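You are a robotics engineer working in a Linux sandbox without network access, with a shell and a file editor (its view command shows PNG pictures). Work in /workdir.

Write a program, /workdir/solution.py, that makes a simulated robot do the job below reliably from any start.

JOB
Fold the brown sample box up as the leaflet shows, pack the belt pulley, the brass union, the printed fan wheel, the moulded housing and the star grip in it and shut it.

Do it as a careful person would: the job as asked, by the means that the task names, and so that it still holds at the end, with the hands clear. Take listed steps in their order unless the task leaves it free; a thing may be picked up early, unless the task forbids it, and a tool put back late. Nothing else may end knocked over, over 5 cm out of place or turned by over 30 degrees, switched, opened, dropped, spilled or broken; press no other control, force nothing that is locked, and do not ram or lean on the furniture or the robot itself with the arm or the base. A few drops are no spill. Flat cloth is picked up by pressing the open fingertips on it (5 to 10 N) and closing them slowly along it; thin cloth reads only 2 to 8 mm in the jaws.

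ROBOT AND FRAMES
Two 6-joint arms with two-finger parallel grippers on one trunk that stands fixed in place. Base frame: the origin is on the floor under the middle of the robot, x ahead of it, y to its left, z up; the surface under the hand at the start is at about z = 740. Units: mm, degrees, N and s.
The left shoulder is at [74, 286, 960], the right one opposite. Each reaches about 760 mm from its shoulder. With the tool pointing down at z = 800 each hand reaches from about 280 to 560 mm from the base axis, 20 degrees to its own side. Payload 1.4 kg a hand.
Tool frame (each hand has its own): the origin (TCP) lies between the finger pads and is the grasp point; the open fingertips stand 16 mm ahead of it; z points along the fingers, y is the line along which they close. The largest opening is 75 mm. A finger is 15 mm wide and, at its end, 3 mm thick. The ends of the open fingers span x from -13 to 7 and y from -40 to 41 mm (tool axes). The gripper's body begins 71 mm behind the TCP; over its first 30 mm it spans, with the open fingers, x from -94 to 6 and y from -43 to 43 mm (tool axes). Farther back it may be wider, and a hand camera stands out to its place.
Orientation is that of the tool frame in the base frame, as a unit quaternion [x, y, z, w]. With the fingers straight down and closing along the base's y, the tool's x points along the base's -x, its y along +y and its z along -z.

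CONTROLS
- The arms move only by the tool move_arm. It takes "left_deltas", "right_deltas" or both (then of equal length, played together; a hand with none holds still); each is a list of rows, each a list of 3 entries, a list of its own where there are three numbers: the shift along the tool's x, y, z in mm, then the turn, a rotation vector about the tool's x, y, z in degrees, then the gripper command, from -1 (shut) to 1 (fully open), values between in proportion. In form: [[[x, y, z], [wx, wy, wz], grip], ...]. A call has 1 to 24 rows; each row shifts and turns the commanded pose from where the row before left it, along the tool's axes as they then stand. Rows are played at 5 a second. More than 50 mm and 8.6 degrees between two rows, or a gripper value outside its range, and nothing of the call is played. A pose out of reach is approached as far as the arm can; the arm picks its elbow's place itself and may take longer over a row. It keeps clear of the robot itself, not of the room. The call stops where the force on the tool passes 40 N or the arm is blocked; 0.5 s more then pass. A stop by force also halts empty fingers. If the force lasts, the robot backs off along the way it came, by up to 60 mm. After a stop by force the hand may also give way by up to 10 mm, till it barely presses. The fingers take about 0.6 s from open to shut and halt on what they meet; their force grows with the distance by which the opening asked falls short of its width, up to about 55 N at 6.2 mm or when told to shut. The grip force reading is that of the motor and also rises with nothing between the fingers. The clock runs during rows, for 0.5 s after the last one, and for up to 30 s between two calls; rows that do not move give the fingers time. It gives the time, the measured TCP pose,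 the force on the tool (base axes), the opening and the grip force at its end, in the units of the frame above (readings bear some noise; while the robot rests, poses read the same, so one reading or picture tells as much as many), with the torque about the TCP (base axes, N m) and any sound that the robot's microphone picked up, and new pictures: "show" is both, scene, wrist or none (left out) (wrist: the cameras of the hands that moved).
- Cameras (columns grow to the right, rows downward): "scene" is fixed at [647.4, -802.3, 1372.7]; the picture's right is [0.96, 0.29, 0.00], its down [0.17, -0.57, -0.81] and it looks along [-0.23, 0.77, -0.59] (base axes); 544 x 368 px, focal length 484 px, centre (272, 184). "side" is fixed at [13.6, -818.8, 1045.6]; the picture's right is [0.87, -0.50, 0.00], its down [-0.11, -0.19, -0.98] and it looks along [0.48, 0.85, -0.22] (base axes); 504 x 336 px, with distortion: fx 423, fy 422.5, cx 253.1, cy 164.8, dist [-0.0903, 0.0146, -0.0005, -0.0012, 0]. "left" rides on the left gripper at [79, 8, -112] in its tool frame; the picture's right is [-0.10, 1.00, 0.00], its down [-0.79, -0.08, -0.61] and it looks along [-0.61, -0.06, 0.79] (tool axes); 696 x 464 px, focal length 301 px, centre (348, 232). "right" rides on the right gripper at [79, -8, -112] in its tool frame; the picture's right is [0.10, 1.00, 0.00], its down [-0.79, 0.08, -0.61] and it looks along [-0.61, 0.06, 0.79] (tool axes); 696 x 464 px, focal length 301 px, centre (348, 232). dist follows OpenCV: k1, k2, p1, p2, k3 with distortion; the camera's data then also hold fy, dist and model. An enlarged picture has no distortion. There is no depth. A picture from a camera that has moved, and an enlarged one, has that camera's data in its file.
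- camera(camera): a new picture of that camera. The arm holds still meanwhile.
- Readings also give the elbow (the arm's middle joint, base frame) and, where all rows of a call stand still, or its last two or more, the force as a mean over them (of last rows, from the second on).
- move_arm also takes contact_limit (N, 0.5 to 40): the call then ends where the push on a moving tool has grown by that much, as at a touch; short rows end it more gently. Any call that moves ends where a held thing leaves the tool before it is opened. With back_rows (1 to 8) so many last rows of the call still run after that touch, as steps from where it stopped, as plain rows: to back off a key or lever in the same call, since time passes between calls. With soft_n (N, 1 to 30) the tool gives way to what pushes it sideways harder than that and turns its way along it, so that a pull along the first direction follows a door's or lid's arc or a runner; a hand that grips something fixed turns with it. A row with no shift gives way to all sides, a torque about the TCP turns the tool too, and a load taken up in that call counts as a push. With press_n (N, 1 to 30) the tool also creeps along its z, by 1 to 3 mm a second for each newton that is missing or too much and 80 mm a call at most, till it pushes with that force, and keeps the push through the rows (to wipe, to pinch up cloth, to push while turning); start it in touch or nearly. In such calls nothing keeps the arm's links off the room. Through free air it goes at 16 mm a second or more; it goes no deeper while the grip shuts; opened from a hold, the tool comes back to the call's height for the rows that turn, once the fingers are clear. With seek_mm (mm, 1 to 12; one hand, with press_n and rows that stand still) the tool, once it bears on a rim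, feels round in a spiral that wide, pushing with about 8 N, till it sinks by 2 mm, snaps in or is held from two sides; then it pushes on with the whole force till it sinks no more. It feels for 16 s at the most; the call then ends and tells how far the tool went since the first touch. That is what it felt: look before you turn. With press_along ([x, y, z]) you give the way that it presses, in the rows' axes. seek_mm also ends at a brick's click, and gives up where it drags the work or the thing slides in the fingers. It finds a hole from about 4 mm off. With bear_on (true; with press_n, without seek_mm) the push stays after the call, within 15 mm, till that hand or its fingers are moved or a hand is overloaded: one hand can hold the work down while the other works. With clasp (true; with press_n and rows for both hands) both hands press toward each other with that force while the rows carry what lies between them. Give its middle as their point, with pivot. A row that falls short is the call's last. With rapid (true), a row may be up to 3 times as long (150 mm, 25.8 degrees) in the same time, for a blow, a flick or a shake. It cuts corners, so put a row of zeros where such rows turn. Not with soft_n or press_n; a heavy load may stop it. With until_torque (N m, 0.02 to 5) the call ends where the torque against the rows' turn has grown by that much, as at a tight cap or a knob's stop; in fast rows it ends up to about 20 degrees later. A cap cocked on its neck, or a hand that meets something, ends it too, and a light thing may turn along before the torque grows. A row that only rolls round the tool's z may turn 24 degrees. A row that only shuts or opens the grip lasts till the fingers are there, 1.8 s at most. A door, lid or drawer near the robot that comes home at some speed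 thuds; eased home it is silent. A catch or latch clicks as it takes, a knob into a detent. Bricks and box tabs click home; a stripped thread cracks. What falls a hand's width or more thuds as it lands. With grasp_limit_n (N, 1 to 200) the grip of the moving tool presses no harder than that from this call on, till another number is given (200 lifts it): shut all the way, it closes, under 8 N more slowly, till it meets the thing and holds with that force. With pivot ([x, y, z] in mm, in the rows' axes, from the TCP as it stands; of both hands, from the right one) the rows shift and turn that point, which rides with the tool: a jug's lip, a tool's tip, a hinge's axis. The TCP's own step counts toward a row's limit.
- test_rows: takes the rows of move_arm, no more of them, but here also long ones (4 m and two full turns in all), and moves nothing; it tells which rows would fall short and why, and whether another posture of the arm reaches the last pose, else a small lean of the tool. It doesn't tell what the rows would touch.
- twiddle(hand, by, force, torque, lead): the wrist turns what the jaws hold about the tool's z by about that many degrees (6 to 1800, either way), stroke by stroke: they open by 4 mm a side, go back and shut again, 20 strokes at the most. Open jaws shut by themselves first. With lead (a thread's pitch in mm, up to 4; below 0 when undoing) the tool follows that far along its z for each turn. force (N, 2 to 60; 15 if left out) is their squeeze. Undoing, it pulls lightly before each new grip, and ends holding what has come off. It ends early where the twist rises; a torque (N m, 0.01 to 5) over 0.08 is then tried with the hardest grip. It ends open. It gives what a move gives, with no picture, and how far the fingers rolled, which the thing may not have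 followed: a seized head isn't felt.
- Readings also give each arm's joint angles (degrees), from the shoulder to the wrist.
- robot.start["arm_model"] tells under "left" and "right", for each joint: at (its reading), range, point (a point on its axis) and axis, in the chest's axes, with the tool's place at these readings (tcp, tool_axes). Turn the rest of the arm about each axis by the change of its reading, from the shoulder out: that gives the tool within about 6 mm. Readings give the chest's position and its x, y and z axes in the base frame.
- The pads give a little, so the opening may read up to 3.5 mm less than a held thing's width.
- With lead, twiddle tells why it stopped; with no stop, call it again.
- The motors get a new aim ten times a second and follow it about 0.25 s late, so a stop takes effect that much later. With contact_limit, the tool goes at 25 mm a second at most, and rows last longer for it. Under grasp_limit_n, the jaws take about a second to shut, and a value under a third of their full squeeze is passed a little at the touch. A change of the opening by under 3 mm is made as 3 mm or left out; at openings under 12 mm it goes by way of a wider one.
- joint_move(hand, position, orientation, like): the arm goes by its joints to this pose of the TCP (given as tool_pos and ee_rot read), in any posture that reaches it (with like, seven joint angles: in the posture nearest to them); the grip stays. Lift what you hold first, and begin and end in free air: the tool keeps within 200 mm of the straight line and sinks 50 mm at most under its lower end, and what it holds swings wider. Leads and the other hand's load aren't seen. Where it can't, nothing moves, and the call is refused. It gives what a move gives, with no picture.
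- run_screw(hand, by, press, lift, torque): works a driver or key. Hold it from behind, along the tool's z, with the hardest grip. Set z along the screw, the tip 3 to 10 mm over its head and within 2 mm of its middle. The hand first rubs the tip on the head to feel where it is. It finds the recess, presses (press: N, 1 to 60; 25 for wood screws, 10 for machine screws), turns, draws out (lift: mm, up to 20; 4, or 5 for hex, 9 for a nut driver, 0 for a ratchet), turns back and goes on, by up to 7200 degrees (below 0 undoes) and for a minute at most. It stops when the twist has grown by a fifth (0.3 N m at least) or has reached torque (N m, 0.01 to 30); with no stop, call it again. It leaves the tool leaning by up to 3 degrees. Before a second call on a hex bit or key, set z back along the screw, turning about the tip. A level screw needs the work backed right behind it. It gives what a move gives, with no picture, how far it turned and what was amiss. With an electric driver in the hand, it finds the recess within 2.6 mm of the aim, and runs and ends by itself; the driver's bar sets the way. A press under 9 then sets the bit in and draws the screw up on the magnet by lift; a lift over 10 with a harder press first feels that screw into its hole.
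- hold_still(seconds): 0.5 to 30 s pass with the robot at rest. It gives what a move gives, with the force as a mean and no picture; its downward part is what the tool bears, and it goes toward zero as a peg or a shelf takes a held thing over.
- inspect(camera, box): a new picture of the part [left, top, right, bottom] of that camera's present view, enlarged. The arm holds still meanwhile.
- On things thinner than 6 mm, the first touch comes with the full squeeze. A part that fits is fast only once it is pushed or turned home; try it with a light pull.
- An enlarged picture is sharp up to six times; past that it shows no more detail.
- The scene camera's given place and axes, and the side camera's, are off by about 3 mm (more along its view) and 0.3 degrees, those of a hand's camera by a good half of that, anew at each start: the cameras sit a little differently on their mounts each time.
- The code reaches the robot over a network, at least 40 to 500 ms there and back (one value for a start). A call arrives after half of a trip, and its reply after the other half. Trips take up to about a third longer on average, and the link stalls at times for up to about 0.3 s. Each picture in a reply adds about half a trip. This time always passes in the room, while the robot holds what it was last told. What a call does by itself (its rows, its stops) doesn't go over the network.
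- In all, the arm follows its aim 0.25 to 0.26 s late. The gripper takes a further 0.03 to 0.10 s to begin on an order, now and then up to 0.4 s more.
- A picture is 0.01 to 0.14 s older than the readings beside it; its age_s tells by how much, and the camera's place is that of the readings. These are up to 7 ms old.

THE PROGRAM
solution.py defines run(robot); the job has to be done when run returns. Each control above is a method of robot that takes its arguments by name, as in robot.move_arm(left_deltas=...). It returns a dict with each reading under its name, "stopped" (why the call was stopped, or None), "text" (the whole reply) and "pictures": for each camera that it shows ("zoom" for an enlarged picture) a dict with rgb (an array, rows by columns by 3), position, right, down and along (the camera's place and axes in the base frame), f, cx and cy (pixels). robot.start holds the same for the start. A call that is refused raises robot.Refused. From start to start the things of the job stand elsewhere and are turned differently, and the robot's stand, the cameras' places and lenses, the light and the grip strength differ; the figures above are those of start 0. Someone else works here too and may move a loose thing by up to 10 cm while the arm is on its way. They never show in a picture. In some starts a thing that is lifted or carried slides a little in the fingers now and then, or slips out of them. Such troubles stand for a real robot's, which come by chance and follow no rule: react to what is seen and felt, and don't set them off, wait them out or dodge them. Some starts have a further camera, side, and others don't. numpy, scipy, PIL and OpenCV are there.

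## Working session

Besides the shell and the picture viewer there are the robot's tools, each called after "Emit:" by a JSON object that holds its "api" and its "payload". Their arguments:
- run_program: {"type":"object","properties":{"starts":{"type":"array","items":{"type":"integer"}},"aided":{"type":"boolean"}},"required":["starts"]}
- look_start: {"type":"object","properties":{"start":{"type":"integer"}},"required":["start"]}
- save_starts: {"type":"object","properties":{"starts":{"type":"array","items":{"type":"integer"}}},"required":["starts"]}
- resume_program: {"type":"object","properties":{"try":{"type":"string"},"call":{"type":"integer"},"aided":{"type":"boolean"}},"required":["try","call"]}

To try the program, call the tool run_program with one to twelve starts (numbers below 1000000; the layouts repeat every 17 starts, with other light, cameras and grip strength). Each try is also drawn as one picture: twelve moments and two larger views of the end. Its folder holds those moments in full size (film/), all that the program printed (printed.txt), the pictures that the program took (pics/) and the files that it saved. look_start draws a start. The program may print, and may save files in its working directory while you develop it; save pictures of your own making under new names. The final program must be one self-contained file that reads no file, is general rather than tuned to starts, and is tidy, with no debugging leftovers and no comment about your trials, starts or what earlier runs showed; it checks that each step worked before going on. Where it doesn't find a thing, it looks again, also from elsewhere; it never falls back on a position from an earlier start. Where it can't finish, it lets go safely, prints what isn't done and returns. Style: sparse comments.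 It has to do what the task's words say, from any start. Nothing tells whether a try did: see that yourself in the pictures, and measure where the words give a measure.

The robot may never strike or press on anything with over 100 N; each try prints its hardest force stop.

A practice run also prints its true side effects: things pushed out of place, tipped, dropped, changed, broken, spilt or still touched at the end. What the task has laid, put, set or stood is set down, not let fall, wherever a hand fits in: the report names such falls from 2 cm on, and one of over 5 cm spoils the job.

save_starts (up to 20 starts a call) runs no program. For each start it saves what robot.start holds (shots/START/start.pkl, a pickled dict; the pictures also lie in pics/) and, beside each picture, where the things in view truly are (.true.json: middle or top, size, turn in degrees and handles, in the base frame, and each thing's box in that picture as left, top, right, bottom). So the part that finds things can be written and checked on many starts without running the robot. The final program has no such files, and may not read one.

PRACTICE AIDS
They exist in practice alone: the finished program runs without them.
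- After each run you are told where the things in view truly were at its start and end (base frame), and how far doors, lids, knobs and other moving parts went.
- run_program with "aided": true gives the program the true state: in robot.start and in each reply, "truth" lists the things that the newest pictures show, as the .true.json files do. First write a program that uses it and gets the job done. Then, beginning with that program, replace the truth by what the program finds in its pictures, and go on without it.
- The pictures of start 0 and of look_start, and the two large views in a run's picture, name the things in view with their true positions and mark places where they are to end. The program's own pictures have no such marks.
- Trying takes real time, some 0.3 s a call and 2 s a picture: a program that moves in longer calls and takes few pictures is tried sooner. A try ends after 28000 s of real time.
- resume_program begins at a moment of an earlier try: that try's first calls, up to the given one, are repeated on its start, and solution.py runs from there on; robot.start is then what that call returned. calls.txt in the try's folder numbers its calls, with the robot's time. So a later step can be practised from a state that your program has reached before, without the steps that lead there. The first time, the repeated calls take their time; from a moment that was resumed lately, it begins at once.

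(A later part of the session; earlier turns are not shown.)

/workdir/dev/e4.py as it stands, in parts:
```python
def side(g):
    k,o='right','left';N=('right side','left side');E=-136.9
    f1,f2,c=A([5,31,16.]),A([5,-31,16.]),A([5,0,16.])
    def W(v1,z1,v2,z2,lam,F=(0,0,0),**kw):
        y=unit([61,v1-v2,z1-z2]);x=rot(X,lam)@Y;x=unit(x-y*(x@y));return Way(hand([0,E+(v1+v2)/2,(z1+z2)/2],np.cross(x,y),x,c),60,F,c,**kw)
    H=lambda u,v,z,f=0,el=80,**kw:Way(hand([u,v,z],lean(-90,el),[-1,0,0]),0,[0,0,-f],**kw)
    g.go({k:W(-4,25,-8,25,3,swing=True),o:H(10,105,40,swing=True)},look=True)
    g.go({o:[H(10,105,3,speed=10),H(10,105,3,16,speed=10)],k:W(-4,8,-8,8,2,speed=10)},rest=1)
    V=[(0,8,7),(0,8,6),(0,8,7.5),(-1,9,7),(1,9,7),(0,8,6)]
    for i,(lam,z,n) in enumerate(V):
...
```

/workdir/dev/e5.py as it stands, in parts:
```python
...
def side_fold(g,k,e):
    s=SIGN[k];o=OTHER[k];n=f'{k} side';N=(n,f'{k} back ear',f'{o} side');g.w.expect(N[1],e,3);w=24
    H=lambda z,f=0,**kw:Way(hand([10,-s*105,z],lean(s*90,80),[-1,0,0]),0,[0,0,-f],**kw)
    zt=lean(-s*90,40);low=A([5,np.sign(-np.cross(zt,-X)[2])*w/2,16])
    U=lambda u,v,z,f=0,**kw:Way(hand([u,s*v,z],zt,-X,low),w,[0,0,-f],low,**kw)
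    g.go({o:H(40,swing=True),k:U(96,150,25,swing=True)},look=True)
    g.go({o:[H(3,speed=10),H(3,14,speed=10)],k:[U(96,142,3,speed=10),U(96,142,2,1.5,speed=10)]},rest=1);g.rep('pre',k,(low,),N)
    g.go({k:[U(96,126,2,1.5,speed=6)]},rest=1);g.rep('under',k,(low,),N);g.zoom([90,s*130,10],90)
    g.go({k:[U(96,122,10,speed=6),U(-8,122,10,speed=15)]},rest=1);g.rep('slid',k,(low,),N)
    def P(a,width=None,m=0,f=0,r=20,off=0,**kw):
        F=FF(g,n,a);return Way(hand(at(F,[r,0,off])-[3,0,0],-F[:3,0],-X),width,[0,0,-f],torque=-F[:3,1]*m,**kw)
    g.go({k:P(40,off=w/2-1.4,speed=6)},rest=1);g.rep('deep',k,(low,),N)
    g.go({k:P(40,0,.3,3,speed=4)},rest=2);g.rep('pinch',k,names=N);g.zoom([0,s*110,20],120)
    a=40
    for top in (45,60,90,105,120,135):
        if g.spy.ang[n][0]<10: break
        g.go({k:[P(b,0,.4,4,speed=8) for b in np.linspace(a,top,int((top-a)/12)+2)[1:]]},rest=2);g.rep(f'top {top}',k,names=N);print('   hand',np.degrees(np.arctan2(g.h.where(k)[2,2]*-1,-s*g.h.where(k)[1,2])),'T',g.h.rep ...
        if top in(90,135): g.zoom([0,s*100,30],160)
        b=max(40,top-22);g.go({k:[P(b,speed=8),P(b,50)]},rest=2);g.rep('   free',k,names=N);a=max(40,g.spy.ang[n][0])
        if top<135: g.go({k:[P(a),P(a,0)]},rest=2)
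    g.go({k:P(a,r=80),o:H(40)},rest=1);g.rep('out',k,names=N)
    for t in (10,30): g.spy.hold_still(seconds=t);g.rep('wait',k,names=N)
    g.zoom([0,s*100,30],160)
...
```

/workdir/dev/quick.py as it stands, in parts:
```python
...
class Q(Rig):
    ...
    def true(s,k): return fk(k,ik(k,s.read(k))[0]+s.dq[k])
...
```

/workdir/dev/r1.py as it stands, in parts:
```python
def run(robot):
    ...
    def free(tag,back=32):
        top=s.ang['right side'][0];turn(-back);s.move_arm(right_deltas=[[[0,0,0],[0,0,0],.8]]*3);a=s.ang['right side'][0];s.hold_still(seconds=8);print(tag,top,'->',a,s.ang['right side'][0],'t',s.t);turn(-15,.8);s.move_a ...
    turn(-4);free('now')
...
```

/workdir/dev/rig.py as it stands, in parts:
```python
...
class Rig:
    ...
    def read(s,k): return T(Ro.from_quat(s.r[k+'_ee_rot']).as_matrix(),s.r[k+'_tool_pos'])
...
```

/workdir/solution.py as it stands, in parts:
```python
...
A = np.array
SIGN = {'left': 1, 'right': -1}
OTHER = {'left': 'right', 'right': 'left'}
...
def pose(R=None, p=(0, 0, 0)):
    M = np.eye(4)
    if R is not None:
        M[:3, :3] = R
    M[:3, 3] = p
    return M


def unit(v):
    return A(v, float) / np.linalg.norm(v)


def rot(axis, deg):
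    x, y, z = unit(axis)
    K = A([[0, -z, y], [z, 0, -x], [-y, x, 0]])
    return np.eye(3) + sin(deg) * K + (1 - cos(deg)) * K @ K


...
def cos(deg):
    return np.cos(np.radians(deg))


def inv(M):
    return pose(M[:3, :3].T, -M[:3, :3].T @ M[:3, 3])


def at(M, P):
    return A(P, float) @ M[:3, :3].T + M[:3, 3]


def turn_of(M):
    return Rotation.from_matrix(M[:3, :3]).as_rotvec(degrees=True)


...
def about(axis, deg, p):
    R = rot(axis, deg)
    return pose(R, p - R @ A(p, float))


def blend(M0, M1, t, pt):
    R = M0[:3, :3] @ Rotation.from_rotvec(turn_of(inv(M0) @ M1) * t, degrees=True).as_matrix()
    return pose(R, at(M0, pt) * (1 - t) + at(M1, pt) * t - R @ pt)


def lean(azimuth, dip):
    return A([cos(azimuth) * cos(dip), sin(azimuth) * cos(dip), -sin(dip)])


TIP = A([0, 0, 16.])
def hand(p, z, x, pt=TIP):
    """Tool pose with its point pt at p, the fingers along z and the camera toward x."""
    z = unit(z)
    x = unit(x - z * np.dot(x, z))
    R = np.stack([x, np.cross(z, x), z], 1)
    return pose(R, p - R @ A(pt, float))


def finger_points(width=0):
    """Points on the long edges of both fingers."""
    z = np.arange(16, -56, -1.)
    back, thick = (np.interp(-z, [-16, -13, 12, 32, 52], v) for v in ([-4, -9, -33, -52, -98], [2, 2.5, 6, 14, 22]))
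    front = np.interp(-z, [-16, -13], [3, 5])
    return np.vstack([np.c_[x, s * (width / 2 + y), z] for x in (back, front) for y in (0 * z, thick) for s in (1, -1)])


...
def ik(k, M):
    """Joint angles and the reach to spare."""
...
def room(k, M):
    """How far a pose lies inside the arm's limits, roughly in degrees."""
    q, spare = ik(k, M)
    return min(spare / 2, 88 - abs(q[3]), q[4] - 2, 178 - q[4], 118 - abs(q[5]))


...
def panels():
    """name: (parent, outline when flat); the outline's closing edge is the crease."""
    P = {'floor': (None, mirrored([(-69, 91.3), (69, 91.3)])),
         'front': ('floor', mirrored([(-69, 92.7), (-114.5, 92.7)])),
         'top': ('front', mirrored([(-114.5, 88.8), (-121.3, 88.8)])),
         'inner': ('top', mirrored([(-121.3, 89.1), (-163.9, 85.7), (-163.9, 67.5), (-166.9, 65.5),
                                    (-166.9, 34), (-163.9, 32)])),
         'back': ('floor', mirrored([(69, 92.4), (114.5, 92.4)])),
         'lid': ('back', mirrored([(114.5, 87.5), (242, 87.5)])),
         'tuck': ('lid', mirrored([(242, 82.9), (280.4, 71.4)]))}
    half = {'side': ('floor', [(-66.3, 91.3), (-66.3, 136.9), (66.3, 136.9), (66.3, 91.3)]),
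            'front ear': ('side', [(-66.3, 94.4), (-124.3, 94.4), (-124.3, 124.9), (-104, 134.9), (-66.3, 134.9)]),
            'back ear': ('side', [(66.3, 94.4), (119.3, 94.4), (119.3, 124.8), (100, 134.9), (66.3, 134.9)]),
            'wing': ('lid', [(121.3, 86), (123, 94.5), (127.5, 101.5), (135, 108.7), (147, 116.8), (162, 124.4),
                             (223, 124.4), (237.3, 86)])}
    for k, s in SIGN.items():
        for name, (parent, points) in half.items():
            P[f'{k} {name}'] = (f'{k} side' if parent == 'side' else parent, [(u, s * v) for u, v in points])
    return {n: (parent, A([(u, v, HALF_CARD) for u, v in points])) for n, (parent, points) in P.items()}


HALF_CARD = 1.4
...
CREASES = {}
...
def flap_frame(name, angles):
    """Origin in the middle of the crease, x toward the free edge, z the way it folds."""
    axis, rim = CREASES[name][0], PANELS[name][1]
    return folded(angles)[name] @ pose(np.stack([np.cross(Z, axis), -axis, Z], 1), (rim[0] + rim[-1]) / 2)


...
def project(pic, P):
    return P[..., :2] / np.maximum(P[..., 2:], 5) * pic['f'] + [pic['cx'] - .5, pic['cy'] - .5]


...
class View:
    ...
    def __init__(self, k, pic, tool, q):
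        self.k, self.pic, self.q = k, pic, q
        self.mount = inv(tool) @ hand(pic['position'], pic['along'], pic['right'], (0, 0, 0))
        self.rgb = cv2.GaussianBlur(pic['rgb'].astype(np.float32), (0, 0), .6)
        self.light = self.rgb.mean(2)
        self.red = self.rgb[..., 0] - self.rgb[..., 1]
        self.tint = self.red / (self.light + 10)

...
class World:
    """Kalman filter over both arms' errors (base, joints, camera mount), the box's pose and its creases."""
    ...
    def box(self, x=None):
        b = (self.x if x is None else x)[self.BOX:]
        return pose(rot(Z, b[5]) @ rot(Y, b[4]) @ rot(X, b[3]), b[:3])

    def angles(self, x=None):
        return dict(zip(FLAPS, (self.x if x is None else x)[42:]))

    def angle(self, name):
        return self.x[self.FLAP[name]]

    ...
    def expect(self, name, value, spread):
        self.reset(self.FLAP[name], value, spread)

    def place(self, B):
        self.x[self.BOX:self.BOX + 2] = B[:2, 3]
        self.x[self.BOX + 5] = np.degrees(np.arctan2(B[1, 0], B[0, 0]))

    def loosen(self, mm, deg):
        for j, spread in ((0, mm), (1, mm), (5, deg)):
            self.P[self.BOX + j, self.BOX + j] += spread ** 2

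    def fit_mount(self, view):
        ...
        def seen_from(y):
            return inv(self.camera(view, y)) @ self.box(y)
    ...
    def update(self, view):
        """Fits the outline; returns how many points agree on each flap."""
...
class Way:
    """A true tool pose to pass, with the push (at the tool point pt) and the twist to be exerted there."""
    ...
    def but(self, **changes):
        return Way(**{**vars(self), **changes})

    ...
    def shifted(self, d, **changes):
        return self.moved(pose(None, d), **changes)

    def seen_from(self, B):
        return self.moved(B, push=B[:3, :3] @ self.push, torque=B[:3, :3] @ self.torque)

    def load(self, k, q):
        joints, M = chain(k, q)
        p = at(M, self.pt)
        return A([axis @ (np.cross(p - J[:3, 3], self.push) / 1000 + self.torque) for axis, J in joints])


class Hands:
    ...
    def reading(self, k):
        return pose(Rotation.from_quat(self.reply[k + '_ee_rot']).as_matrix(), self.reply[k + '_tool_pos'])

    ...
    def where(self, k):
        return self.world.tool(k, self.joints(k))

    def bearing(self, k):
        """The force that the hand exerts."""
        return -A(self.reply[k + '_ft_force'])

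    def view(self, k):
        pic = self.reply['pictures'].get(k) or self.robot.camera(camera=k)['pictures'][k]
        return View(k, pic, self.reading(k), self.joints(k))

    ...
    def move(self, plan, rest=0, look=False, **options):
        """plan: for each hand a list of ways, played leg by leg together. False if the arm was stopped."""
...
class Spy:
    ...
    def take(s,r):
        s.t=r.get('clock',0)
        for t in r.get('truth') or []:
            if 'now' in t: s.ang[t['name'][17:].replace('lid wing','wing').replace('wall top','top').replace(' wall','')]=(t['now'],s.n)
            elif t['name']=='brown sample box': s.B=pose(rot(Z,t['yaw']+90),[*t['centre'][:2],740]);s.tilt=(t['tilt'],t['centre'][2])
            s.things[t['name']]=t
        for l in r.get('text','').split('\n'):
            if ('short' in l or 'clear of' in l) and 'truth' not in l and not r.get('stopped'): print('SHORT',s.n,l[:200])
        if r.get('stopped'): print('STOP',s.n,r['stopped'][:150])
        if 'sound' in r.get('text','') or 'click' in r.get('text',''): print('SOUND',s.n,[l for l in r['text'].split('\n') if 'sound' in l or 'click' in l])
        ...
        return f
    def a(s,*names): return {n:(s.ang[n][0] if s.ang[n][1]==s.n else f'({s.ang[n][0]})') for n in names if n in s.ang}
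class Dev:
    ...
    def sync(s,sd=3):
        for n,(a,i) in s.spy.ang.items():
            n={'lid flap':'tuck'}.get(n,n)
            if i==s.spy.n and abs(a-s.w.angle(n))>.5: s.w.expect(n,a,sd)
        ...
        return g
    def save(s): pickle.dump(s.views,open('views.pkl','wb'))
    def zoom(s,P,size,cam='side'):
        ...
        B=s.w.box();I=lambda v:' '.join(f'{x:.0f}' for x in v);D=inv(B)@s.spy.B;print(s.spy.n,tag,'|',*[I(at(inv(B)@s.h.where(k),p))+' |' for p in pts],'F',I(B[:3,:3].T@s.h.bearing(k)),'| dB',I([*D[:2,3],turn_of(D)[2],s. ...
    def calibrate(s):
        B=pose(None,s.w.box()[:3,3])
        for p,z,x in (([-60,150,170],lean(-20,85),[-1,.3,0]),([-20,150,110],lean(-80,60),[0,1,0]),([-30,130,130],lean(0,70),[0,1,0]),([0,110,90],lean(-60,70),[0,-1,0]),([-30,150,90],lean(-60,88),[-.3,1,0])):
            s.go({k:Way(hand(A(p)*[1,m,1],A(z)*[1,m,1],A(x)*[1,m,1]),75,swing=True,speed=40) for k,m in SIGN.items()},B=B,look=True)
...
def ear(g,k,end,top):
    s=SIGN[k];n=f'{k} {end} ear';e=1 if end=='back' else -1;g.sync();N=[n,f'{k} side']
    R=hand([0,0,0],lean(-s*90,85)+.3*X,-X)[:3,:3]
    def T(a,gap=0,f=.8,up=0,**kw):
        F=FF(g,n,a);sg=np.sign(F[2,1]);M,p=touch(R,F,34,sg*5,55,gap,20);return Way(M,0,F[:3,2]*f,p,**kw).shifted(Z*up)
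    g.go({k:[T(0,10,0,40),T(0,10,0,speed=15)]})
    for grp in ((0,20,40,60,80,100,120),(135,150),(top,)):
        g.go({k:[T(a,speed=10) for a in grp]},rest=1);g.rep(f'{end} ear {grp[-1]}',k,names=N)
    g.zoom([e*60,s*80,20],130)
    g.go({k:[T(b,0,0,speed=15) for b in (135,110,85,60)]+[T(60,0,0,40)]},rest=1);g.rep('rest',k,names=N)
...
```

```bash
cd /workdir; cat > src/f_job.py <<'E'


# ---------------------------------------------------------------- the job

def touching(R, F, r, s, length, half=200, gap=0, width=0):
    """The pose, and the tool point, at which the fingers touch the outside of the flap F with their tip at (r, s)."""
    points = finger_points(width)
    M = pose(R, at(F, [r, s, 0]) - R @ TIP)
    P = at(inv(F) @ M, points)
    i = np.argmax(np.where((P[:, 0] < length) & (abs(P[:, 1]) < half), P[:, 2], -np.inf))
    return pose(None, -F[:3, 2] * (P[i, 2] + HALF_CARD + gap)) @ M, points[i]


def facing(z, x):
    return hand((0, 0, 0), z, x)[:3, :3]


def inward(k, dip):
    """Fingers pointing from that hand's side toward the middle, the camera toward the robot."""
    return facing(lean(-90 * SIGN[k], dip), -X)


def tip_at(R, p, width=0, push=(0, 0, 0), pt=TIP, **more):
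    return Way(pose(R, p - R @ pt), width, push, pt, **more)


class Job:
    def __init__(self, robot):
        self.robot = robot
        self.world = World(740)
        self.world.place(robot.B)  #D
        self.hands = Hands(robot, self.world)
        self.parts = {n: A(t['centre'], float) for n, t in robot.things.items() if 'box' not in n and 'centre' in t}  #D

    def go(self, plan, frame=None, **options):
        B = self.world.box() if frame is None else frame
        plan = {k: [w.seen_from(B) for w in (ways if isinstance(ways, list) else [ways])] for k, ways in plan.items()}
        audit(self, plan)  #D
        done = self.hands.move(plan, **options)
        if options.get('look'):
            for k in plan:
                self.look(k)
        return done

    def look(self, k):
        view = self.hands.view(k)
        before = spy_look(self, view)  #D
        if self.hands.reply[k + '_width'] > 74:
            self.world.fit_mount(view)
        good = self.world.update(view)
        spy_looked(self, view, before, good)  #D
        return good

    def here(self, k):
        return Way(inv(self.world.box()) @ self.hands.where(k))

    def flap(self, name, angle):
        return flap_frame(name, {**self.world.angles(), name: angle})

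    def survey(self, stations):
        frame = pose(None, self.world.box()[:3, 3])
        for p, z, x in stations:
            self.go({k: Way(hand(A(p) * [1, s, 1], z * [1, s, 1], A(x) * [1, s, 1]), 75, swing=True, speed=40)
                     for k, s in SIGN.items()}, frame, look=True)

    def calibrate(self):
        self.survey([([-60, 150, 170], lean(-20, 85), [-1, .3, 0]), ([-20, 150, 110], lean(-80, 60), [0, 1, 0]),
                     ([-30, 130, 130], lean(0, 70), [0, 1, 0]), ([0, 110, 90], lean(-60, 70), [0, -1, 0])])

    def straighten(self):
        B = self.world.box()
        ys = A([p[1] for p in self.parts.values()])
        left, right = ys[ys > B[1, 3]].min(), ys[ys < B[1, 3]].max()
        middle = (left + right) / 2
        goal = pose(None, (np.clip(B[0, 3], 350, 380), np.clip(0, min(right + 210, middle), max(left - 210, middle)), B[2, 3]))
        u = np.clip(370 - B[0, 3], -50, 50)
        spots = {k: A([u, 110 * s, 2.8]) for k, s in SIGN.items()}

        def ways(frame, up=0, press=0, drag=0, **more):
            slide = {k: unit(at(goal, p) - at(B, p) + 1e-6) for k, p in spots.items()}
            return {k: tip_at(inward(k, 65), at(frame, p) + Z * up, 0, slide[k] * drag - Z * press, **more) for k, p in spots.items()}

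        def legs(*steps):
            return {k: [step[k] for step in steps] for k in SIGN}
        self.go(legs(ways(B, 35, swing=True), ways(B, speed=10), ways(B, 0, 6, speed=10)), np.eye(4))
        self.go(legs(*[ways(blend(B, goal, t, np.zeros(3)), 0, 6, 1.8, speed=10) for t in (.02, .25, .5, .75, 1)],
                     ways(goal, 0, 6), ways(goal, speed=10), ways(goal, 40)), np.eye(4))
        self.world.place(goal)
        self.world.loosen(8, 3)
        self.survey([([0, 130, 110], lean(-75, 70), [-1, 0, 0]), ([-30, 150, 90], lean(-60, 80), [-.3, 1, 0])])
        rep(self, 'straight')  #D

    def hold(self, k, u, v, push=(0, 0, -15), dip=52):
        """Ways that put a fingertip on flat card and press it to the table."""
        R, p = inward(k, dip), A([u, v, 4.4])
        return [tip_at(R, p + Z * 45, swing=True), tip_at(R, p, speed=10), tip_at(R, p, push=push, speed=10)]

    def let_up(self, k, rise=45):
        way = self.here(k)
        return [way.but(speed=8), way.shifted(Z * 12, speed=5), way.shifted(Z * rise)]

    def tip_by_edge(self, k):
        """Lifts the blank by the friction of one pad on its edge, till the far side wall keeps a bend."""
        o, s = OTHER[k], SIGN[k]
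        R = inward(k, 83)
        pad = A([0, 35 * np.sign(R[1, 1] * s), 16])
        crease = A([30, -s * 91.3, HALF_CARD])

        def edge(angle, out=0, up=0, press=0, down=0, **more):
            T = rot(X, s * angle)
            lift = (.2 + 1.3 * min(angle / 12, 1)) * (press > 0) - down
            return tip_at(R, crease + T @ [0, s * (228.2 + out), up - HALF_CARD], 70, T @ [0, -s * press, lift], pad, **more)
        hold = self.hold(o, 30, -s * 116, (0, 2 * s, -15))
        self.go({o: hold[0], k: edge(0, 8, 30, swing=True)}, look=True)
        self.go({o: hold[1:], k: [edge(0, 5, 6, speed=10), edge(0, 5, down=2, speed=5)]})
        self.go({k: edge(0, press=5.5, down=2, speed=6)}, rest=1)
        rep(self, 'in', k, pad)  #D
        self.go({k: [edge(0, press=5.5, speed=4), edge(3, press=5.5, speed=4), edge(12, press=5.5, speed=8), edge(22, press=5.5, speed=8), edge(32, press=5.5, speed=8)]})
        rep(self, 'top', k, pad, [f'{o} side', f'{o} wing'], zoom=([0, 0, 50], 330))  #D
        self.go({k: [edge(22, press=4, speed=10), edge(13, press=4, down=1.3, speed=10), edge(12, speed=8), edge(12, 12, speed=8)]})
        self.go({o: self.let_up(o), k: edge(12, 20, 20)})
        self.world.loosen(4, 2)
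        self.world.expect(f'{o} side', 12, 5)
        self.world.expect(f'{o} wing', 8, 5)
        rep(self, 'set', names=[f'{o} side', f'{o} wing'])  #D

    def sweep_side(self, k, top=165):
        o, s, name = OTHER[k], SIGN[k], f'{k} side'

        def under(angle, gap=0, force=4, **more):
            dip = np.interp(angle, [15, 90, 150], [55, 78, 88])
            F = self.flap(name, angle)
            M, pt = touching(inward(k, dip), F, np.interp(angle, [15, 60], [41, 36]), 0, 45.6, gap=gap)
            slant = max(0, dip - 4 - angle)
            push = rot(X, s * slant) @ F[:3, 2] * force / cos(slant)
            return Way(pose(None, Z * max(0, 2 - at(M, TIP)[2])) @ M, 0, push, pt, **more)
        hold = self.hold(o, 0, -s * 15, (0, s * 1.5, -16))
        self.go({o: hold[0], k: tip_at(inward(k, 55), [0, s * 150, 40], swing=True)}, look=True)
        start = self.world.angle(name)
        self.go({o: hold[1:], k: [tip_at(inward(k, 55), [0, s * 144, 10], speed=10), tip_at(inward(k, 55), [0, s * 144, 2], push=-Z, speed=6)]})
        self.go({k: under(start, force=0, speed=5).but(push=-Z)}, rest=1)
        rep(self, 'under', k, names=[name], zoom=([0, s * 130, 10], 90))  #D
        self.go({k: [under(a, speed=6) for a in np.linspace(start + 4, 60, 5)]})
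        rep(self, 'a60', k, names=[name])  #D
        self.go({k: [under(a, force=3.5, speed=8) for a in np.linspace(75, top, 7)]}, rest=2)
        rep(self, f'a{top}', k, names=[name], zoom=([0, s * 70, 10], 150))  #D
        self.go({k: [under(a, force=0, speed=15) for a in (140, 115, 90, 70)] + [under(70, 5, 0).shifted(Z * 50)]})
        self.go({o: self.let_up(o)})
        self.world.loosen(3, 2)
        self.world.expect(name, 88, 6)
        rep(self, 'rest', names=[name])  #D

    def tip_by_wall(self, k, name, hold):
        """Lifts the box by a side wall till the flap that the other hand holds down keeps a bend."""
        o, s, wall = OTHER[k], SIGN[k], f'{k} side'
        axis, point = CREASES[name]

        def grip(angle=0, width=0, out=0, force=0, **more):
            F = self.flap(wall, self.world.angle(wall))
            M = hand(at(F, [22 + out, 0, 0]) + X * 20, -F[:3, 0], -X)
            D = about(axis, angle, point)
            lever = at(D @ M, TIP) - point
            lift = np.cross(axis, lever)
            return Way(D @ M, width, lift * force * 260 / (lift @ lift), **more)
        self.go({o: hold[0], k: grip(0, 40, 50, swing=True)}, look=True)
        self.go({o: hold[1:], k: [grip(0, 40, speed=12), grip(0, 40)]})
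        self.go({k: grip()}, rest=2)
        self.go({k: [grip(a, force=1, speed=8) for a in (12, 23, 34)]})
        rep(self, 'top', k, names=[name, wall], zoom=([0, 0, 50], 330))  #D
        self.go({k: grip(14, speed=8)})
        self.go({o: self.let_up(o), k: [grip(14), grip(0, speed=8), grip(0)]})
        self.go({k: [grip(0, 40), grip(0, 40), grip(0, 40, 55)]})
        self.world.loosen(4, 2)
        self.world.expect(name, 13, 5)
        rep(self, 'set', names=[name, wall])  #D

    def sweep_ear(self, k, end, top=160):
        s, name = SIGN[k], f'{k} {end} ear'
        R = facing(lean(-90 * s, 85) + .3 * X, -X)

        def behind(angle, gap=0, force=1, **more):
            F = self.flap(name, angle)
            M, pt = touching(R, F, 34, 5 * np.sign(F[2, 1]), 55, 20, gap)
            return Way(M, 0, F[:3, 2] * force, pt, **more)
        self.go({k: [behind(0, 10, 0, swing=True).shifted(Z * 40), behind(0, 10, 0, speed=15)]})
        self.go({k: [behind(a, speed=10) for a in np.linspace(0, top, 9)]}, rest=2)
        rep(self, f'{end} ear', k, names=[name, f'{k} side'], zoom=([0, s * 70, 20], 200))  #D
        self.go({k: [behind(a, force=0, speed=15) for a in (135, 110, 85, 60)] + [behind(60, force=0).shifted(Z * 40)]})
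        self.world.expect(name, 85, 8)
        rep(self, 'rest', names=[name, f'{k} side'])  #D

    def fold_ears(self, k):
        o, s = OTHER[k], SIGN[k]
        hold = self.hold(o, 0, -s * 15, (0, 0, -10))
        self.go({o: hold[0], k: tip_at(inward(k, 75), [-30, s * 120, 90], swing=True)}, look=True)
        self.go({o: hold[1:]})
        for end in ('front', 'back'):
            self.sweep_ear(k, end)
        self.go({o: self.let_up(o, 70)})

    def steps(self):
        return [('calibrate', self.calibrate), ('straighten', self.straighten),
                ('tip left', lambda: self.tip_by_edge('right')), ('left side', lambda: self.sweep_side('left')),
                ('tip right', lambda: self.tip_by_wall('left', 'right side', self.hold('right', 20, -116))),
                ('right side', lambda: self.sweep_side('right')),
                ('left ears', lambda: self.fold_ears('left')), ('right ears', lambda: self.fold_ears('right'))]
E
cat > dev/y.py <<'E'


import pickle,builtins,base64,zlib,traceback
np.set_printoptions(precision=1,suppress=True,linewidth=220)
_log=None;VIEWS=[];I=lambda v:' '.join(f'{x:.0f}' for x in v);FEED=True;ZOOM=True
def print(*a):
    global _log
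    if _log is None: _log=open('log.txt','w')
    builtins.print(*a,file=_log,flush=True)
class Spy:
    def __init__(s,robot,n=0): s.r=robot;s.start=robot.start;s.Refused=robot.Refused;s.n=n;s.ang={};s.B=None;s.tilt=(0,0);s.things={};s.take(robot.start)
    def take(s,r):
        s.t=r.get('clock',0)
        for t in r.get('truth') or []:
            if 'now' in t: s.ang[t['name'][17:].replace('lid wing','wing').replace('wall top','top').replace(' wall','').replace('lid flap','tuck')]=(t['now'],s.n)
            elif t['name']=='brown sample box': s.B=pose(rot(Z,t['yaw']+90),[*t['centre'][:2],740]);s.tilt=(t['tilt'],t['centre'][2])
            s.things[t['name']]=t
        if r.get('stopped'): print('STOP',s.n,r['stopped'][:150])
        for l in r.get('text','').split('\n'):
            if 'truth' in l[:8]: continue
            if ('short' in l or 'clear of' in l) and not r.get('stopped'): print('SHORT',s.n,l[:200])
            if 'sound' in l or 'click' in l: print('SOUND',s.n,l[:120])
    def __getattr__(s,name):
        def f(**k):
            r=getattr(s.r,name)(**k);s.n+=1;s.take(r);return r
        return f
    def a(s,*names): return [(s.ang[n][0] if s.ang[n][1]==s.n else f'({s.ang[n][0]})') if n in s.ang else '?' for n in names]
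def audit(j,plan):
    for k,v in plan.items():
        w=min(v,key=lambda w:room(k,w.M))
        if room(k,w.M)<1: print('LIMIT',j.robot.n,k,I(ik(k,w.M)[0]),round(ik(k,w.M)[1]))
def spy_look(j,v):
    s=j.robot;w=j.world
    VIEWS.append(dict(n=s.n,k=v.k,pic=v.pic,tool=j.hands.reading(v.k),q=v.q,x=w.x.copy(),P=w.P.copy(),ang=dict(s.ang),B=s.B,tilt=s.tilt,width=j.hands.reply[v.k+'_width']))
    if FEED:
        for n,(a,i) in s.ang.items():
            if i>=s.n-1 and abs(a-w.angle(n))>1.5: w.expect(n,a,2)
    return at(inv(w.box())@j.hands.where(v.k),TIP)
def spy_looked(j,v,b,g):
    d=at(inv(j.world.box())@j.hands.where(v.k),TIP)-b
    if j.robot.n>6 and (abs(d).max()>6 or sum(g.values())<30): print('  look',j.robot.n,v.k,sum(g.values()),d)
def zoom(j,P,size,cam='side'):
    pics=j.pics;cam=cam if cam in pics else 'scene';c=pics[cam];C=hand(c['position'],c['along'],c['right'],(0,0,0));Pc=at(inv(C)@j.world.box(),P);m=project(c,Pc);h=size/2*c['f']/Pc[2];H,W=c['size']
    j.robot.inspect(camera=cam,box=[int(x) for x in (max(0,m[0]-h*W/H),max(0,m[1]-h),min(W,m[0]+h*W/H),min(H,m[1]+h))])
def rep(j,tag,k=None,pt=TIP,names=(),**kw):
    s=j.robot;B=j.world.box();D=inv(B)@s.B if s.B is not None else np.eye(4)
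    print(s.n,tag,*(['|',I(at(inv(B)@j.hands.where(k),pt)),'| F',I(B[:3,:3].T@j.hands.bearing(k)),'w',round(j.hands.reply[k+'_width'])] if k else []),'| dB',I([*D[:2,3],turn_of(D)[2],s.tilt[0]]),'|',*s.a(*names))
    if 'zoom' in kw and ZOOM: zoom(j,*kw['zoom'])
def snapshot(j):
    return dict(n=j.robot.n,spy={k:getattr(j.robot,k) for k in('ang','B','things')},world=vars(j.world),hands={k:v for k,v in vars(j.hands).items() if k not in('robot','world','reply')},job={k:v for k,v in vars(j).items() if k not in('robot','world','hands')})
RESUME=None;UNTIL=None
def run(robot):
    st=pickle.loads(zlib.decompress(base64.b64decode(RESUME[1]))) if RESUME else None
    spy=Spy(robot,st['n'] if st else 0)
    if st:
        spy.ang={**st['spy']['ang'],**spy.ang};spy.things={**st['spy']['things'],**spy.things};spy.B=st['spy']['B'] if spy.B is None else spy.B
    j=Job(spy)
    if st: vars(j.world).update(st['world']);vars(j.hands).update(st['hands']);vars(j).update(st['job'])
    else: j.pics={n:{**{k:v for k,v in c.items() if k!='rgb'},'size':c['rgb'].shape[:2]} for n,c in robot.start['pictures'].items()}
    steps=j.steps();names=[n for n,_ in steps];marks={}
    try:
        for i,(n,f) in enumerate(steps):
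            if st and i<names.index(RESUME[0]): continue
            marks[n]=pickle.dumps(snapshot(j));print('#',n,spy.n,round(spy.t));f()
            if n==UNTIL: break
    except Exception: print(traceback.format_exc()[-700:])
    marks['end']=pickle.dumps(snapshot(j));pickle.dump(marks,open('marks.pkl','wb'));pickle.dump(VIEWS,open('views.pkl','wb'))
E
cat > dev/b <<'E'
#!/usr/bin/env python3
"""dev/b [until=STEP] [from=RUN:MARK[:STEP]] [NAME=value ...]  builds a dev solution.py"""
import sys,glob,pickle,zlib,base64,ast
s=''.join(open(f).read() for f in sorted(glob.glob('/workdir/src/[a-y]*.py')))+open('/workdir/dev/y.py').read()
for a in sys.argv[1:]:
    k,v=a.split('=',1)
    if k=='until': s+=f'UNTIL={v!r}\n'
    elif k=='from':
        r,m,*st=v.split(':');d=sorted(glob.glob(f'/workdir/runs/{r}*'))[-1];b=pickle.load(open(d+'/marks.pkl','rb'))[m]
        s+=f'RESUME=({(st or [m])[0]!r},{base64.b64encode(zlib.compress(b)).decode()!r})\n';print('resume',d.split('/')[-1],'call',pickle.loads(b)['n'])
    elif k=='add': s+=open(v).read()
    else: s+=f'{k}={v}\n'
ast.parse(s);open('/workdir/solution.py','w').write(s)
E
chmod +x dev/b; cat > dev/fake.py <<'E'
"""dry run of solution.py against a trivial robot: catches typos and joint limits. args: layouts"""
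import sys,pickle,json,glob,numpy as np,os
from scipy.spatial.transform import Rotation as Ro
os.makedirs('/workdir/tmp/dry',exist_ok=True);src=open('/workdir/solution.py').read();os.chdir('/workdir/tmp/dry')
for n in map(int,sys.argv[1:]):
    st=pickle.load(open(f'/workdir/shots/{n}/start.pkl','rb'));tr=[t for f in glob.glob(f'/workdir/shots/{n}/pics/*.true.json') for t in json.load(open(f))['things']]
    G={};exec(src,G);G['FEED']=False;G['DRY']=True
    class R:
        Refused=RuntimeError
        def __init__(s): s.start=dict(st,truth=tr);s.r=dict(st);s.t=0
        def move_arm(s,**k):
            r=dict(s.r,stopped=None,text='')
            for h in('left','right'):
                M=G['pose'](Ro.from_quat(r[h+'_ee_rot']).as_matrix(),r[h+'_tool_pos'])
                for d,w,g in k.get(h+'_deltas',[]): M=M@G['twist'](np.r_[d,w]);r[h+'_width']=(g+1)*37.5
                r[h+'_tool_pos']=M[:3,3];r[h+'_ee_rot']=Ro.from_matrix(M[:3,:3]).as_quat()
            s.t+=.7+.2*max(len(k.get(h+'_deltas',[])) for h in('left','right'));r['clock']=s.t;s.r=r;return r
        def __getattr__(s,n): return lambda **k:s.r
    G['World'].update=lambda s,v:{f:50 for f in G['FLAPS']};G['World'].fit_mount=lambda s,v:None
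    r=R();G['run'](r);print('layout',n,'sim time',round(r.t));step='';tb=False;seen=set()
    for l in open('log.txt'):
        if l[0]=='#': step=l[2:].rsplit(' ',2)[0]
        tb=tb or 'Traceback' in l or 'File "' in l
        if tb or (('LIMIT' in l or 'CLASH' in l) and (step,l[:5]) not in seen): print('  ',step,l.rstrip()[:160]);seen.add((step,l[:5]))
E
dev/b; python3 dev/fake.py 0 4 5 6 11 14 15
```

```text
layout 0 sim time 156
layout 4 sim time 155
layout 5 sim time 157
   calibrate LIMIT 3 right 48 10 133 17 86 137 256
layout 6 sim time 156
layout 11 sim time 158
layout 14 sim time 160
   straighten LIMIT 5 left 22 80 22 69 67 24 1
layout 15 sim time 155
   calibrate LIMIT 3 left 36 19 122 21 82 126 214
```

Emit:
{"api": "run_program", "payload": {"starts": [4,9,16], "aided": true}}

```text
start 4: the program ran to its end; ended at 194 s after 64 calls; force stops 4, the hardest at 54 N; side effects: none; picture: runs/021_start4/film.png
truly, at the start (base frame, mm): brown sample box middle [415.0, -12.0, 741.0], turned -87.0 degrees; belt pulley middle [312.0, 252.0, 748.0], turned -93.0 degrees; brown sample box inside top [417.0, -12.0, 743.0], turned -87.0 degrees; brass union middle [420.0, 229.0, 749.0], turned -16.0 degrees; printed fan wheel middle [243.0, -194.0, 749.0], turned -96.0 degrees; moulded housing middle [393.0, -239.0, 748.0], turned 61.0 degrees; star grip middle [308.0, -313.0, 749.0], turned -71.0 degrees; brown sample box left front ear middle [314.0, 96.0, 741.0], turned to -0.0 degrees (shut 90.0, open 0.0); brown sample box left side middle [408.0, 102.0, 741.0], turned to 0.0 degrees (shut 90.0, open 0.0); brown sample box front wall middle [324.0, -18.0, 741.0], turned to -0.0 degrees (shut 90.0, open 0.0); brown sample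 box wall top middle [298.0, -20.0, 741.0], turned to -0.0 degrees (shut 90.0, open 0.0); brown sample box inner wall middle [272.0, -21.0, 741.0], turned to 0.0 degrees (shut 90.0, open 0.0); brown sample box right front ear middle [328.0, -132.0, 741.0], turned to -0.0 degrees (shut 90.0, open 0.0); brown sample box left back ear middle [499.0, 107.0, 741.0], turned to 0.0 degrees (shut 90.0, open 0.0); brown sample box back wall middle [507.0, -7.0, 741.0], turned to -0.0 degrees (shut 90.0, open 0.0); brown sample box right side middle [422.0, -126.0, 741.0], turned to 0.0 degrees (shut 90.0, open 0.0)
truly, at the end (base frame, mm): brown sample box middle [472.0, -13.0, 742.0], turned -78.0 degrees; belt pulley middle [312.0, 252.0, 748.0], turned -93.0 degrees; brown sample box inside top [474.0, -12.0, 743.0], turned -78.0 degrees; brass union middle [420.0, 229.0, 749.0], turned -16.0 degrees; printed fan wheel middle [243.0, -194.0, 749.0], turned -96.0 degrees; moulded housing middle [393.0, -239.0, 748.0], turned 61.0 degrees; star grip middle [308.0, -313.0, 749.0], turned -71.0 degrees; brown sample box right back ear middle [586.0, -104.0, 742.0], turned to 1.1 degrees (shut 90.0, open 0.0); brown sample box right side middle [497.0, -124.0, 742.0], turned to 0.1 degrees (shut 90.0, open 0.0); brown sample box back wall middle [562.0, 7.0, 742.0], turned to 0.0 degrees (shut 90.0, open 0.0); brown sample box left side middle [450.0, 88.0, 761.0], turned to 59.3 degrees (shut 90.0, open 0.0); brown sample box left front ear middle [358.0, 67.0, 761.0], turned to 1.2 degrees (shut 90.0, open 0.0); brown sample box right lid wing middle [672.0, -75.0, 742.0], turned to 0.0 degrees (shut 90.0, open 0.0); brown sample box front wall middle [383.0, -32.0, 742.0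], turned to -0.3 degrees (shut 90.0, open 0.0); brown sample box right front ear middle [405.0, -144.0, 742.0], turned to 0.8 degrees (shut 90.0, open 0.0); brown sample box wall top middle [358.0, -38.0, 742.0], turned to 0.0 degrees (shut 90.0, open 0.0)
truly, parts that move: brown sample box left front ear turns from 90 (shut) to 0 (open) degrees: -0 at the start, -10.7 to 1.4 on the way, 1.2 at the end; brown sample box left side turns from 90 (shut) to 0 (open) degrees: 0 at the start, 0 to 139.6 on the way, 59.3 at the end; brown sample box front wall turns from 90 (shut) to 0 (open) degrees: -0 at the start, -0.3 to 0.9 on the way, -0.3 at the end; brown sample box wall top turns from 90 (shut) to 0 (open) degrees: -0 at the start, -0.6 to 1.1 on the way, 0 at the end; brown sample box inner wall turns from 90 (shut) to 0 (open) degrees: 0 at the start, 0 to 0.7 on the way, 0.4 at the end; brown sample box right front ear turns from 90 (shut) to 0 (open) degrees: -0 at the start, -0.2 to 0.8 on the way, 0.8 at the end; brown sample box left back ear turns from 90 (shut) to 0 (open) degrees: 0 at the start, -10.7 to 0.6 on the way, 0.6 at the end; brown sample box back wall turns from 90 (shut) to 0 (open) degrees: -0 at the start, -0.7 to 1.5 on the way, 0 at the end

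start 9: the program ran to its end; ended at 178 s after 64 calls; force stops 5, the hardest at 56 N; side effects: none; picture: runs/021_start9/film.png
truly, at the start (base frame, mm): brown sample box middle [443.0, -13.0, 741.0], turned -117.0 degrees; belt pulley middle [338.0, 215.0, 748.0], turned -118.0 degrees; brown sample box inside top [444.0, -14.0, 743.0], turned -117.0 degrees; brass union middle [473.0, 261.0, 749.0], turned 2.0 degrees; printed fan wheel middle [318.0, -198.0, 749.0], turned -75.0 degrees; moulded housing middle [461.0, -244.0, 748.0], turned 85.0 degrees; star grip middle [395.0, -344.0, 749.0], turned -124.0 degrees; brown sample box inner wall middle [315.0, 51.0, 741.0], turned to 0.0 degrees (shut 90.0, open 0.0); brown sample box wall top middle [338.0, 40.0, 741.0], turned to -0.0 degrees (shut 90.0, open 0.0); brown sample box right side middle [392.0, -115.0, 741.0], turned to 0.0 degrees (shut 90.0, open 0.0); brown sample box front wall middle [361.0, 28.0, 741.0], turned to -0.0 degrees (shut 90.0, open 0.0); brown sample box right front ear middle [307.0, -73.0, 741.0], turned to -0.0 degrees (shut 90.0, open 0.0); brown sample box right back ear middle [473.0, -156.0, 741.0], turned to 0.0 degrees (shut 90.0, open 0.0); brown sample box left front ear middle [410.0, 131.0, 741.0], turned to -0.0 degrees (shut 90.0, open 0.0); brown sample box right lid wing middle [558.0, -187.0, 741.0], turned to 0.0 degrees (shut 90.0, open 0.0); brown sample box back wall middle [525.0, -54.0, 741.0], turned to -0.0 degrees (shut 90.0, open 0.0)
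truly, at the end (base frame, mm): brown sample box middle [530.0, -46.0, 742.0], turned -90.0 degrees; belt pulley middle [338.0, 215.0, 748.0], turned -118.0 degrees; brown sample box inside top [532.0, -46.0, 743.0], turned -90.0 degrees; brass union middle [473.0, 261.0, 749.0], turned 2.0 degrees; printed fan wheel middle [316.0, -212.0, 749.0], turned -82.0 degrees; moulded housing middle [461.0, -244.0, 748.0], turned 85.0 degrees; star grip middle [395.0, -344.0, 749.0], turned -124.0 degrees; brown sample box right side middle [531.0, -160.0, 742.0], turned to 0.3 degrees (shut 90.0, open 0.0); brown sample box right front ear middle [437.0, -161.0, 742.0], turned to 0.2 degrees (shut 90.0, open 0.0); brown sample box right back ear middle [622.0, -159.0, 742.0], turned to 0.9 degrees (shut 90.0, open 0.0); brown sample box left front ear middle [435.0, 58.0, 760.0], turned to 0.6 degrees (shut 90.0, open 0.0); brown sample box front wall middle [439.0, -47.0, 741.0], turned to 0.0 degrees (shut 90.0, open 0.0); brown sample box wall top middle [413.0, -47.0, 742.0], turned to 1.3 degrees (shut 90.0, open 0.0); brown sample box inner wall middle [387.0, -47.0, 742.0], turned to -0.0 degrees (shut 90.0, open 0.0); brown sample box back wall middle [622.0, -45.0, 742.0], turned to -0.1 degrees (shut 90.0, open 0.0); brown sample box left side middle [530.0, 59.0, 760.0], turned to 52.5 degrees (shut 90.0, open 0.0)
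truly, parts that move: brown sample box inner wall turns from 90 (shut) to 0 (open) degrees: 0 at the start, 0 to 0 on the way, -0 at the end; brown sample box wall top turns from 90 (shut) to 0 (open) degrees: -0 at the start, -0.1 to 1.3 on the way, 1.3 at the end; brown sample box right side turns from 90 (shut) to 0 (open) degrees: 0 at the start, -0.1 to 0.5 on the way, 0.3 at the end; brown sample box front wall turns from 90 (shut) to 0 (open) degrees: -0 at the start, -0 to 0.1 on the way, 0 at the end; brown sample box right front ear turns from 90 (shut) to 0 (open) degrees: -0 at the start, -0.4 to 0.2 on the way, 0.2 at the end; brown sample box right back ear turns from 90 (shut) to 0 (open) degrees: 0 at the start, -0.3 to 2.3 on the way, 0.9 at the end; brown sample box left front ear turns from 90 (shut) to 0 (open) degrees: -0 at the start, -6.8 to 1.3 on the way, 0.6 at the end; brown sample box right lid wing turns from 90 (shut) to 0 (open) degrees: 0 at the start, 0 to 0.3 on the way, 0.3 at the end

start 16: the program ran to its end; ended at 181 s after 65 calls; force stops 4, the hardest at 52 N; side effects: none; picture: runs/021_start16/film.png
truly, at the start (base frame, mm): brown sample box middle [388.0, -45.0, 741.0], turned -73.0 degrees; belt pulley middle [374.0, 206.0, 748.0], turned -89.0 degrees; brown sample box inside top [389.0, -45.0, 743.0], turned -73.0 degrees; brass union middle [501.0, 222.0, 749.0], turned 7.0 degrees; printed fan wheel middle [400.0, -249.0, 749.0], turned -54.0 degrees; moulded housing middle [460.0, -258.0, 748.0], turned 77.0 degrees; star grip middle [440.0, -394.0, 749.0], turned -116.0 degrees; brown sample box right front ear middle [330.0, -182.0, 741.0], turned to -0.0 degrees (shut 90.0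, open 0.0); brown sample box right side middle [420.0, -155.0, 741.0], turned to 0.0 degrees (shut 90.0, open 0.0); brown sample box wall top middle [275.0, -79.0, 741.0], turned to -0.0 degrees (shut 90.0, open 0.0); brown sample box inner wall middle [251.0, -86.0, 741.0], turned to -0.0 degrees (shut 90.0, open 0.0); brown sample box front wall middle [300.0, -72.0, 741.0], turned to -0.0 degrees (shut 90.0, open 0.0); brown sample box right back ear middle [508.0, -129.0, 741.0], turned to 0.0 degrees (shut 90.0, open 0.0); brown sample box back wall middle [476.0, -19.0, 741.0], turned to -0.0 degrees (shut 90.0, open 0.0); brown sample box left front ear middle [265.0, 37.0, 741.0], turned to -0.0 degrees (shut 90.0, open 0.0); brown sample box left side middle [355.0, 64.0, 741.0], turned to 0.0 degrees (shut 90.0, open 0.0)
truly, at the end (base frame, mm): brown sample box middle [540.0, 12.0, 742.0], turned -55.0 degrees; belt pulley middle [374.0, 206.0, 748.0], turned -89.0 degrees; brown sample box inside top [541.0, 13.0, 743.0], turned -55.0 degrees; brass union middle [501.0, 222.0, 749.0], turned 7.0 degrees; printed fan wheel middle [400.0, -249.0, 749.0], turned -54.0 degrees; moulded housing middle [460.0, -258.0, 748.0], turned 77.0 degrees; star grip middle [440.0, -394.0, 749.0], turned -116.0 degrees; brown sample box right front ear middle [529.0, -136.0, 742.0], turned to 0.0 degrees (shut 90.0, open 0.0); brown sample box right side middle [606.0, -81.0, 742.0], turned to 0.1 degrees (shut 90.0, open 0.0); brown sample box front wall middle [465.0, -41.0, 742.0], turned to -0.0 degrees (shut 90.0, open 0.0); brown sample box wall top middle [444.0, -56.0, 742.0], turned to -0.0 degrees (shut 90.0, open 0.0); brown sample box inner wall middle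 [423.0, -71.0, 742.0], turned to 0.0 degrees (shut 90.0, open 0.0); brown sample box left front ear middle [403.0, 42.0, 760.0], turned to 1.0 degrees (shut 90.0, open 0.0); brown sample box right back ear middle [680.0, -29.0, 742.0], turned to 1.0 degrees (shut 90.0, open 0.0); brown sample box left side middle [480.0, 97.0, 760.0], turned to 55.6 degrees (shut 90.0, open 0.0); brown sample box back wall middle [615.0, 65.0, 742.0], turned to -0.0 degrees (shut 90.0, open 0.0)
truly, parts that move: brown sample box right front ear turns from 90 (shut) to 0 (open) degrees: -0 at the start, -0.3 to 0.7 on the way, 0 at the end; brown sample box right side turns from 90 (shut) to 0 (open) degrees: 0 at the start, -0.1 to 0.6 on the way, 0.1 at the end; brown sample box wall top turns from 90 (shut) to 0 (open) degrees: -0 at the start, -0 to 0.1 on the way, -0 at the end; brown sample box inner wall turns from 90 (shut) to 0 (open) degrees: -0 at the start, -0 to -0 on the way, 0 at the end; brown sample box front wall turns from 90 (shut) to 0 (open) degrees: -0 at the start, -0 to 0.7 on the way, -0 at the end; brown sample box right back ear turns from 90 (shut) to 0 (open) degrees: 0 at the start, 0 to 1.2 on the way, 1 at the end; brown sample box back wall turns from 90 (shut) to 0 (open) degrees: -0 at the start, -0.6 to 1.7 on the way, -0 at the end; brown sample box left front ear turns from 90 (shut) to 0 (open) degrees: -0 at the start, -9.4 to 1.4 on the way, 1 at the end
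```

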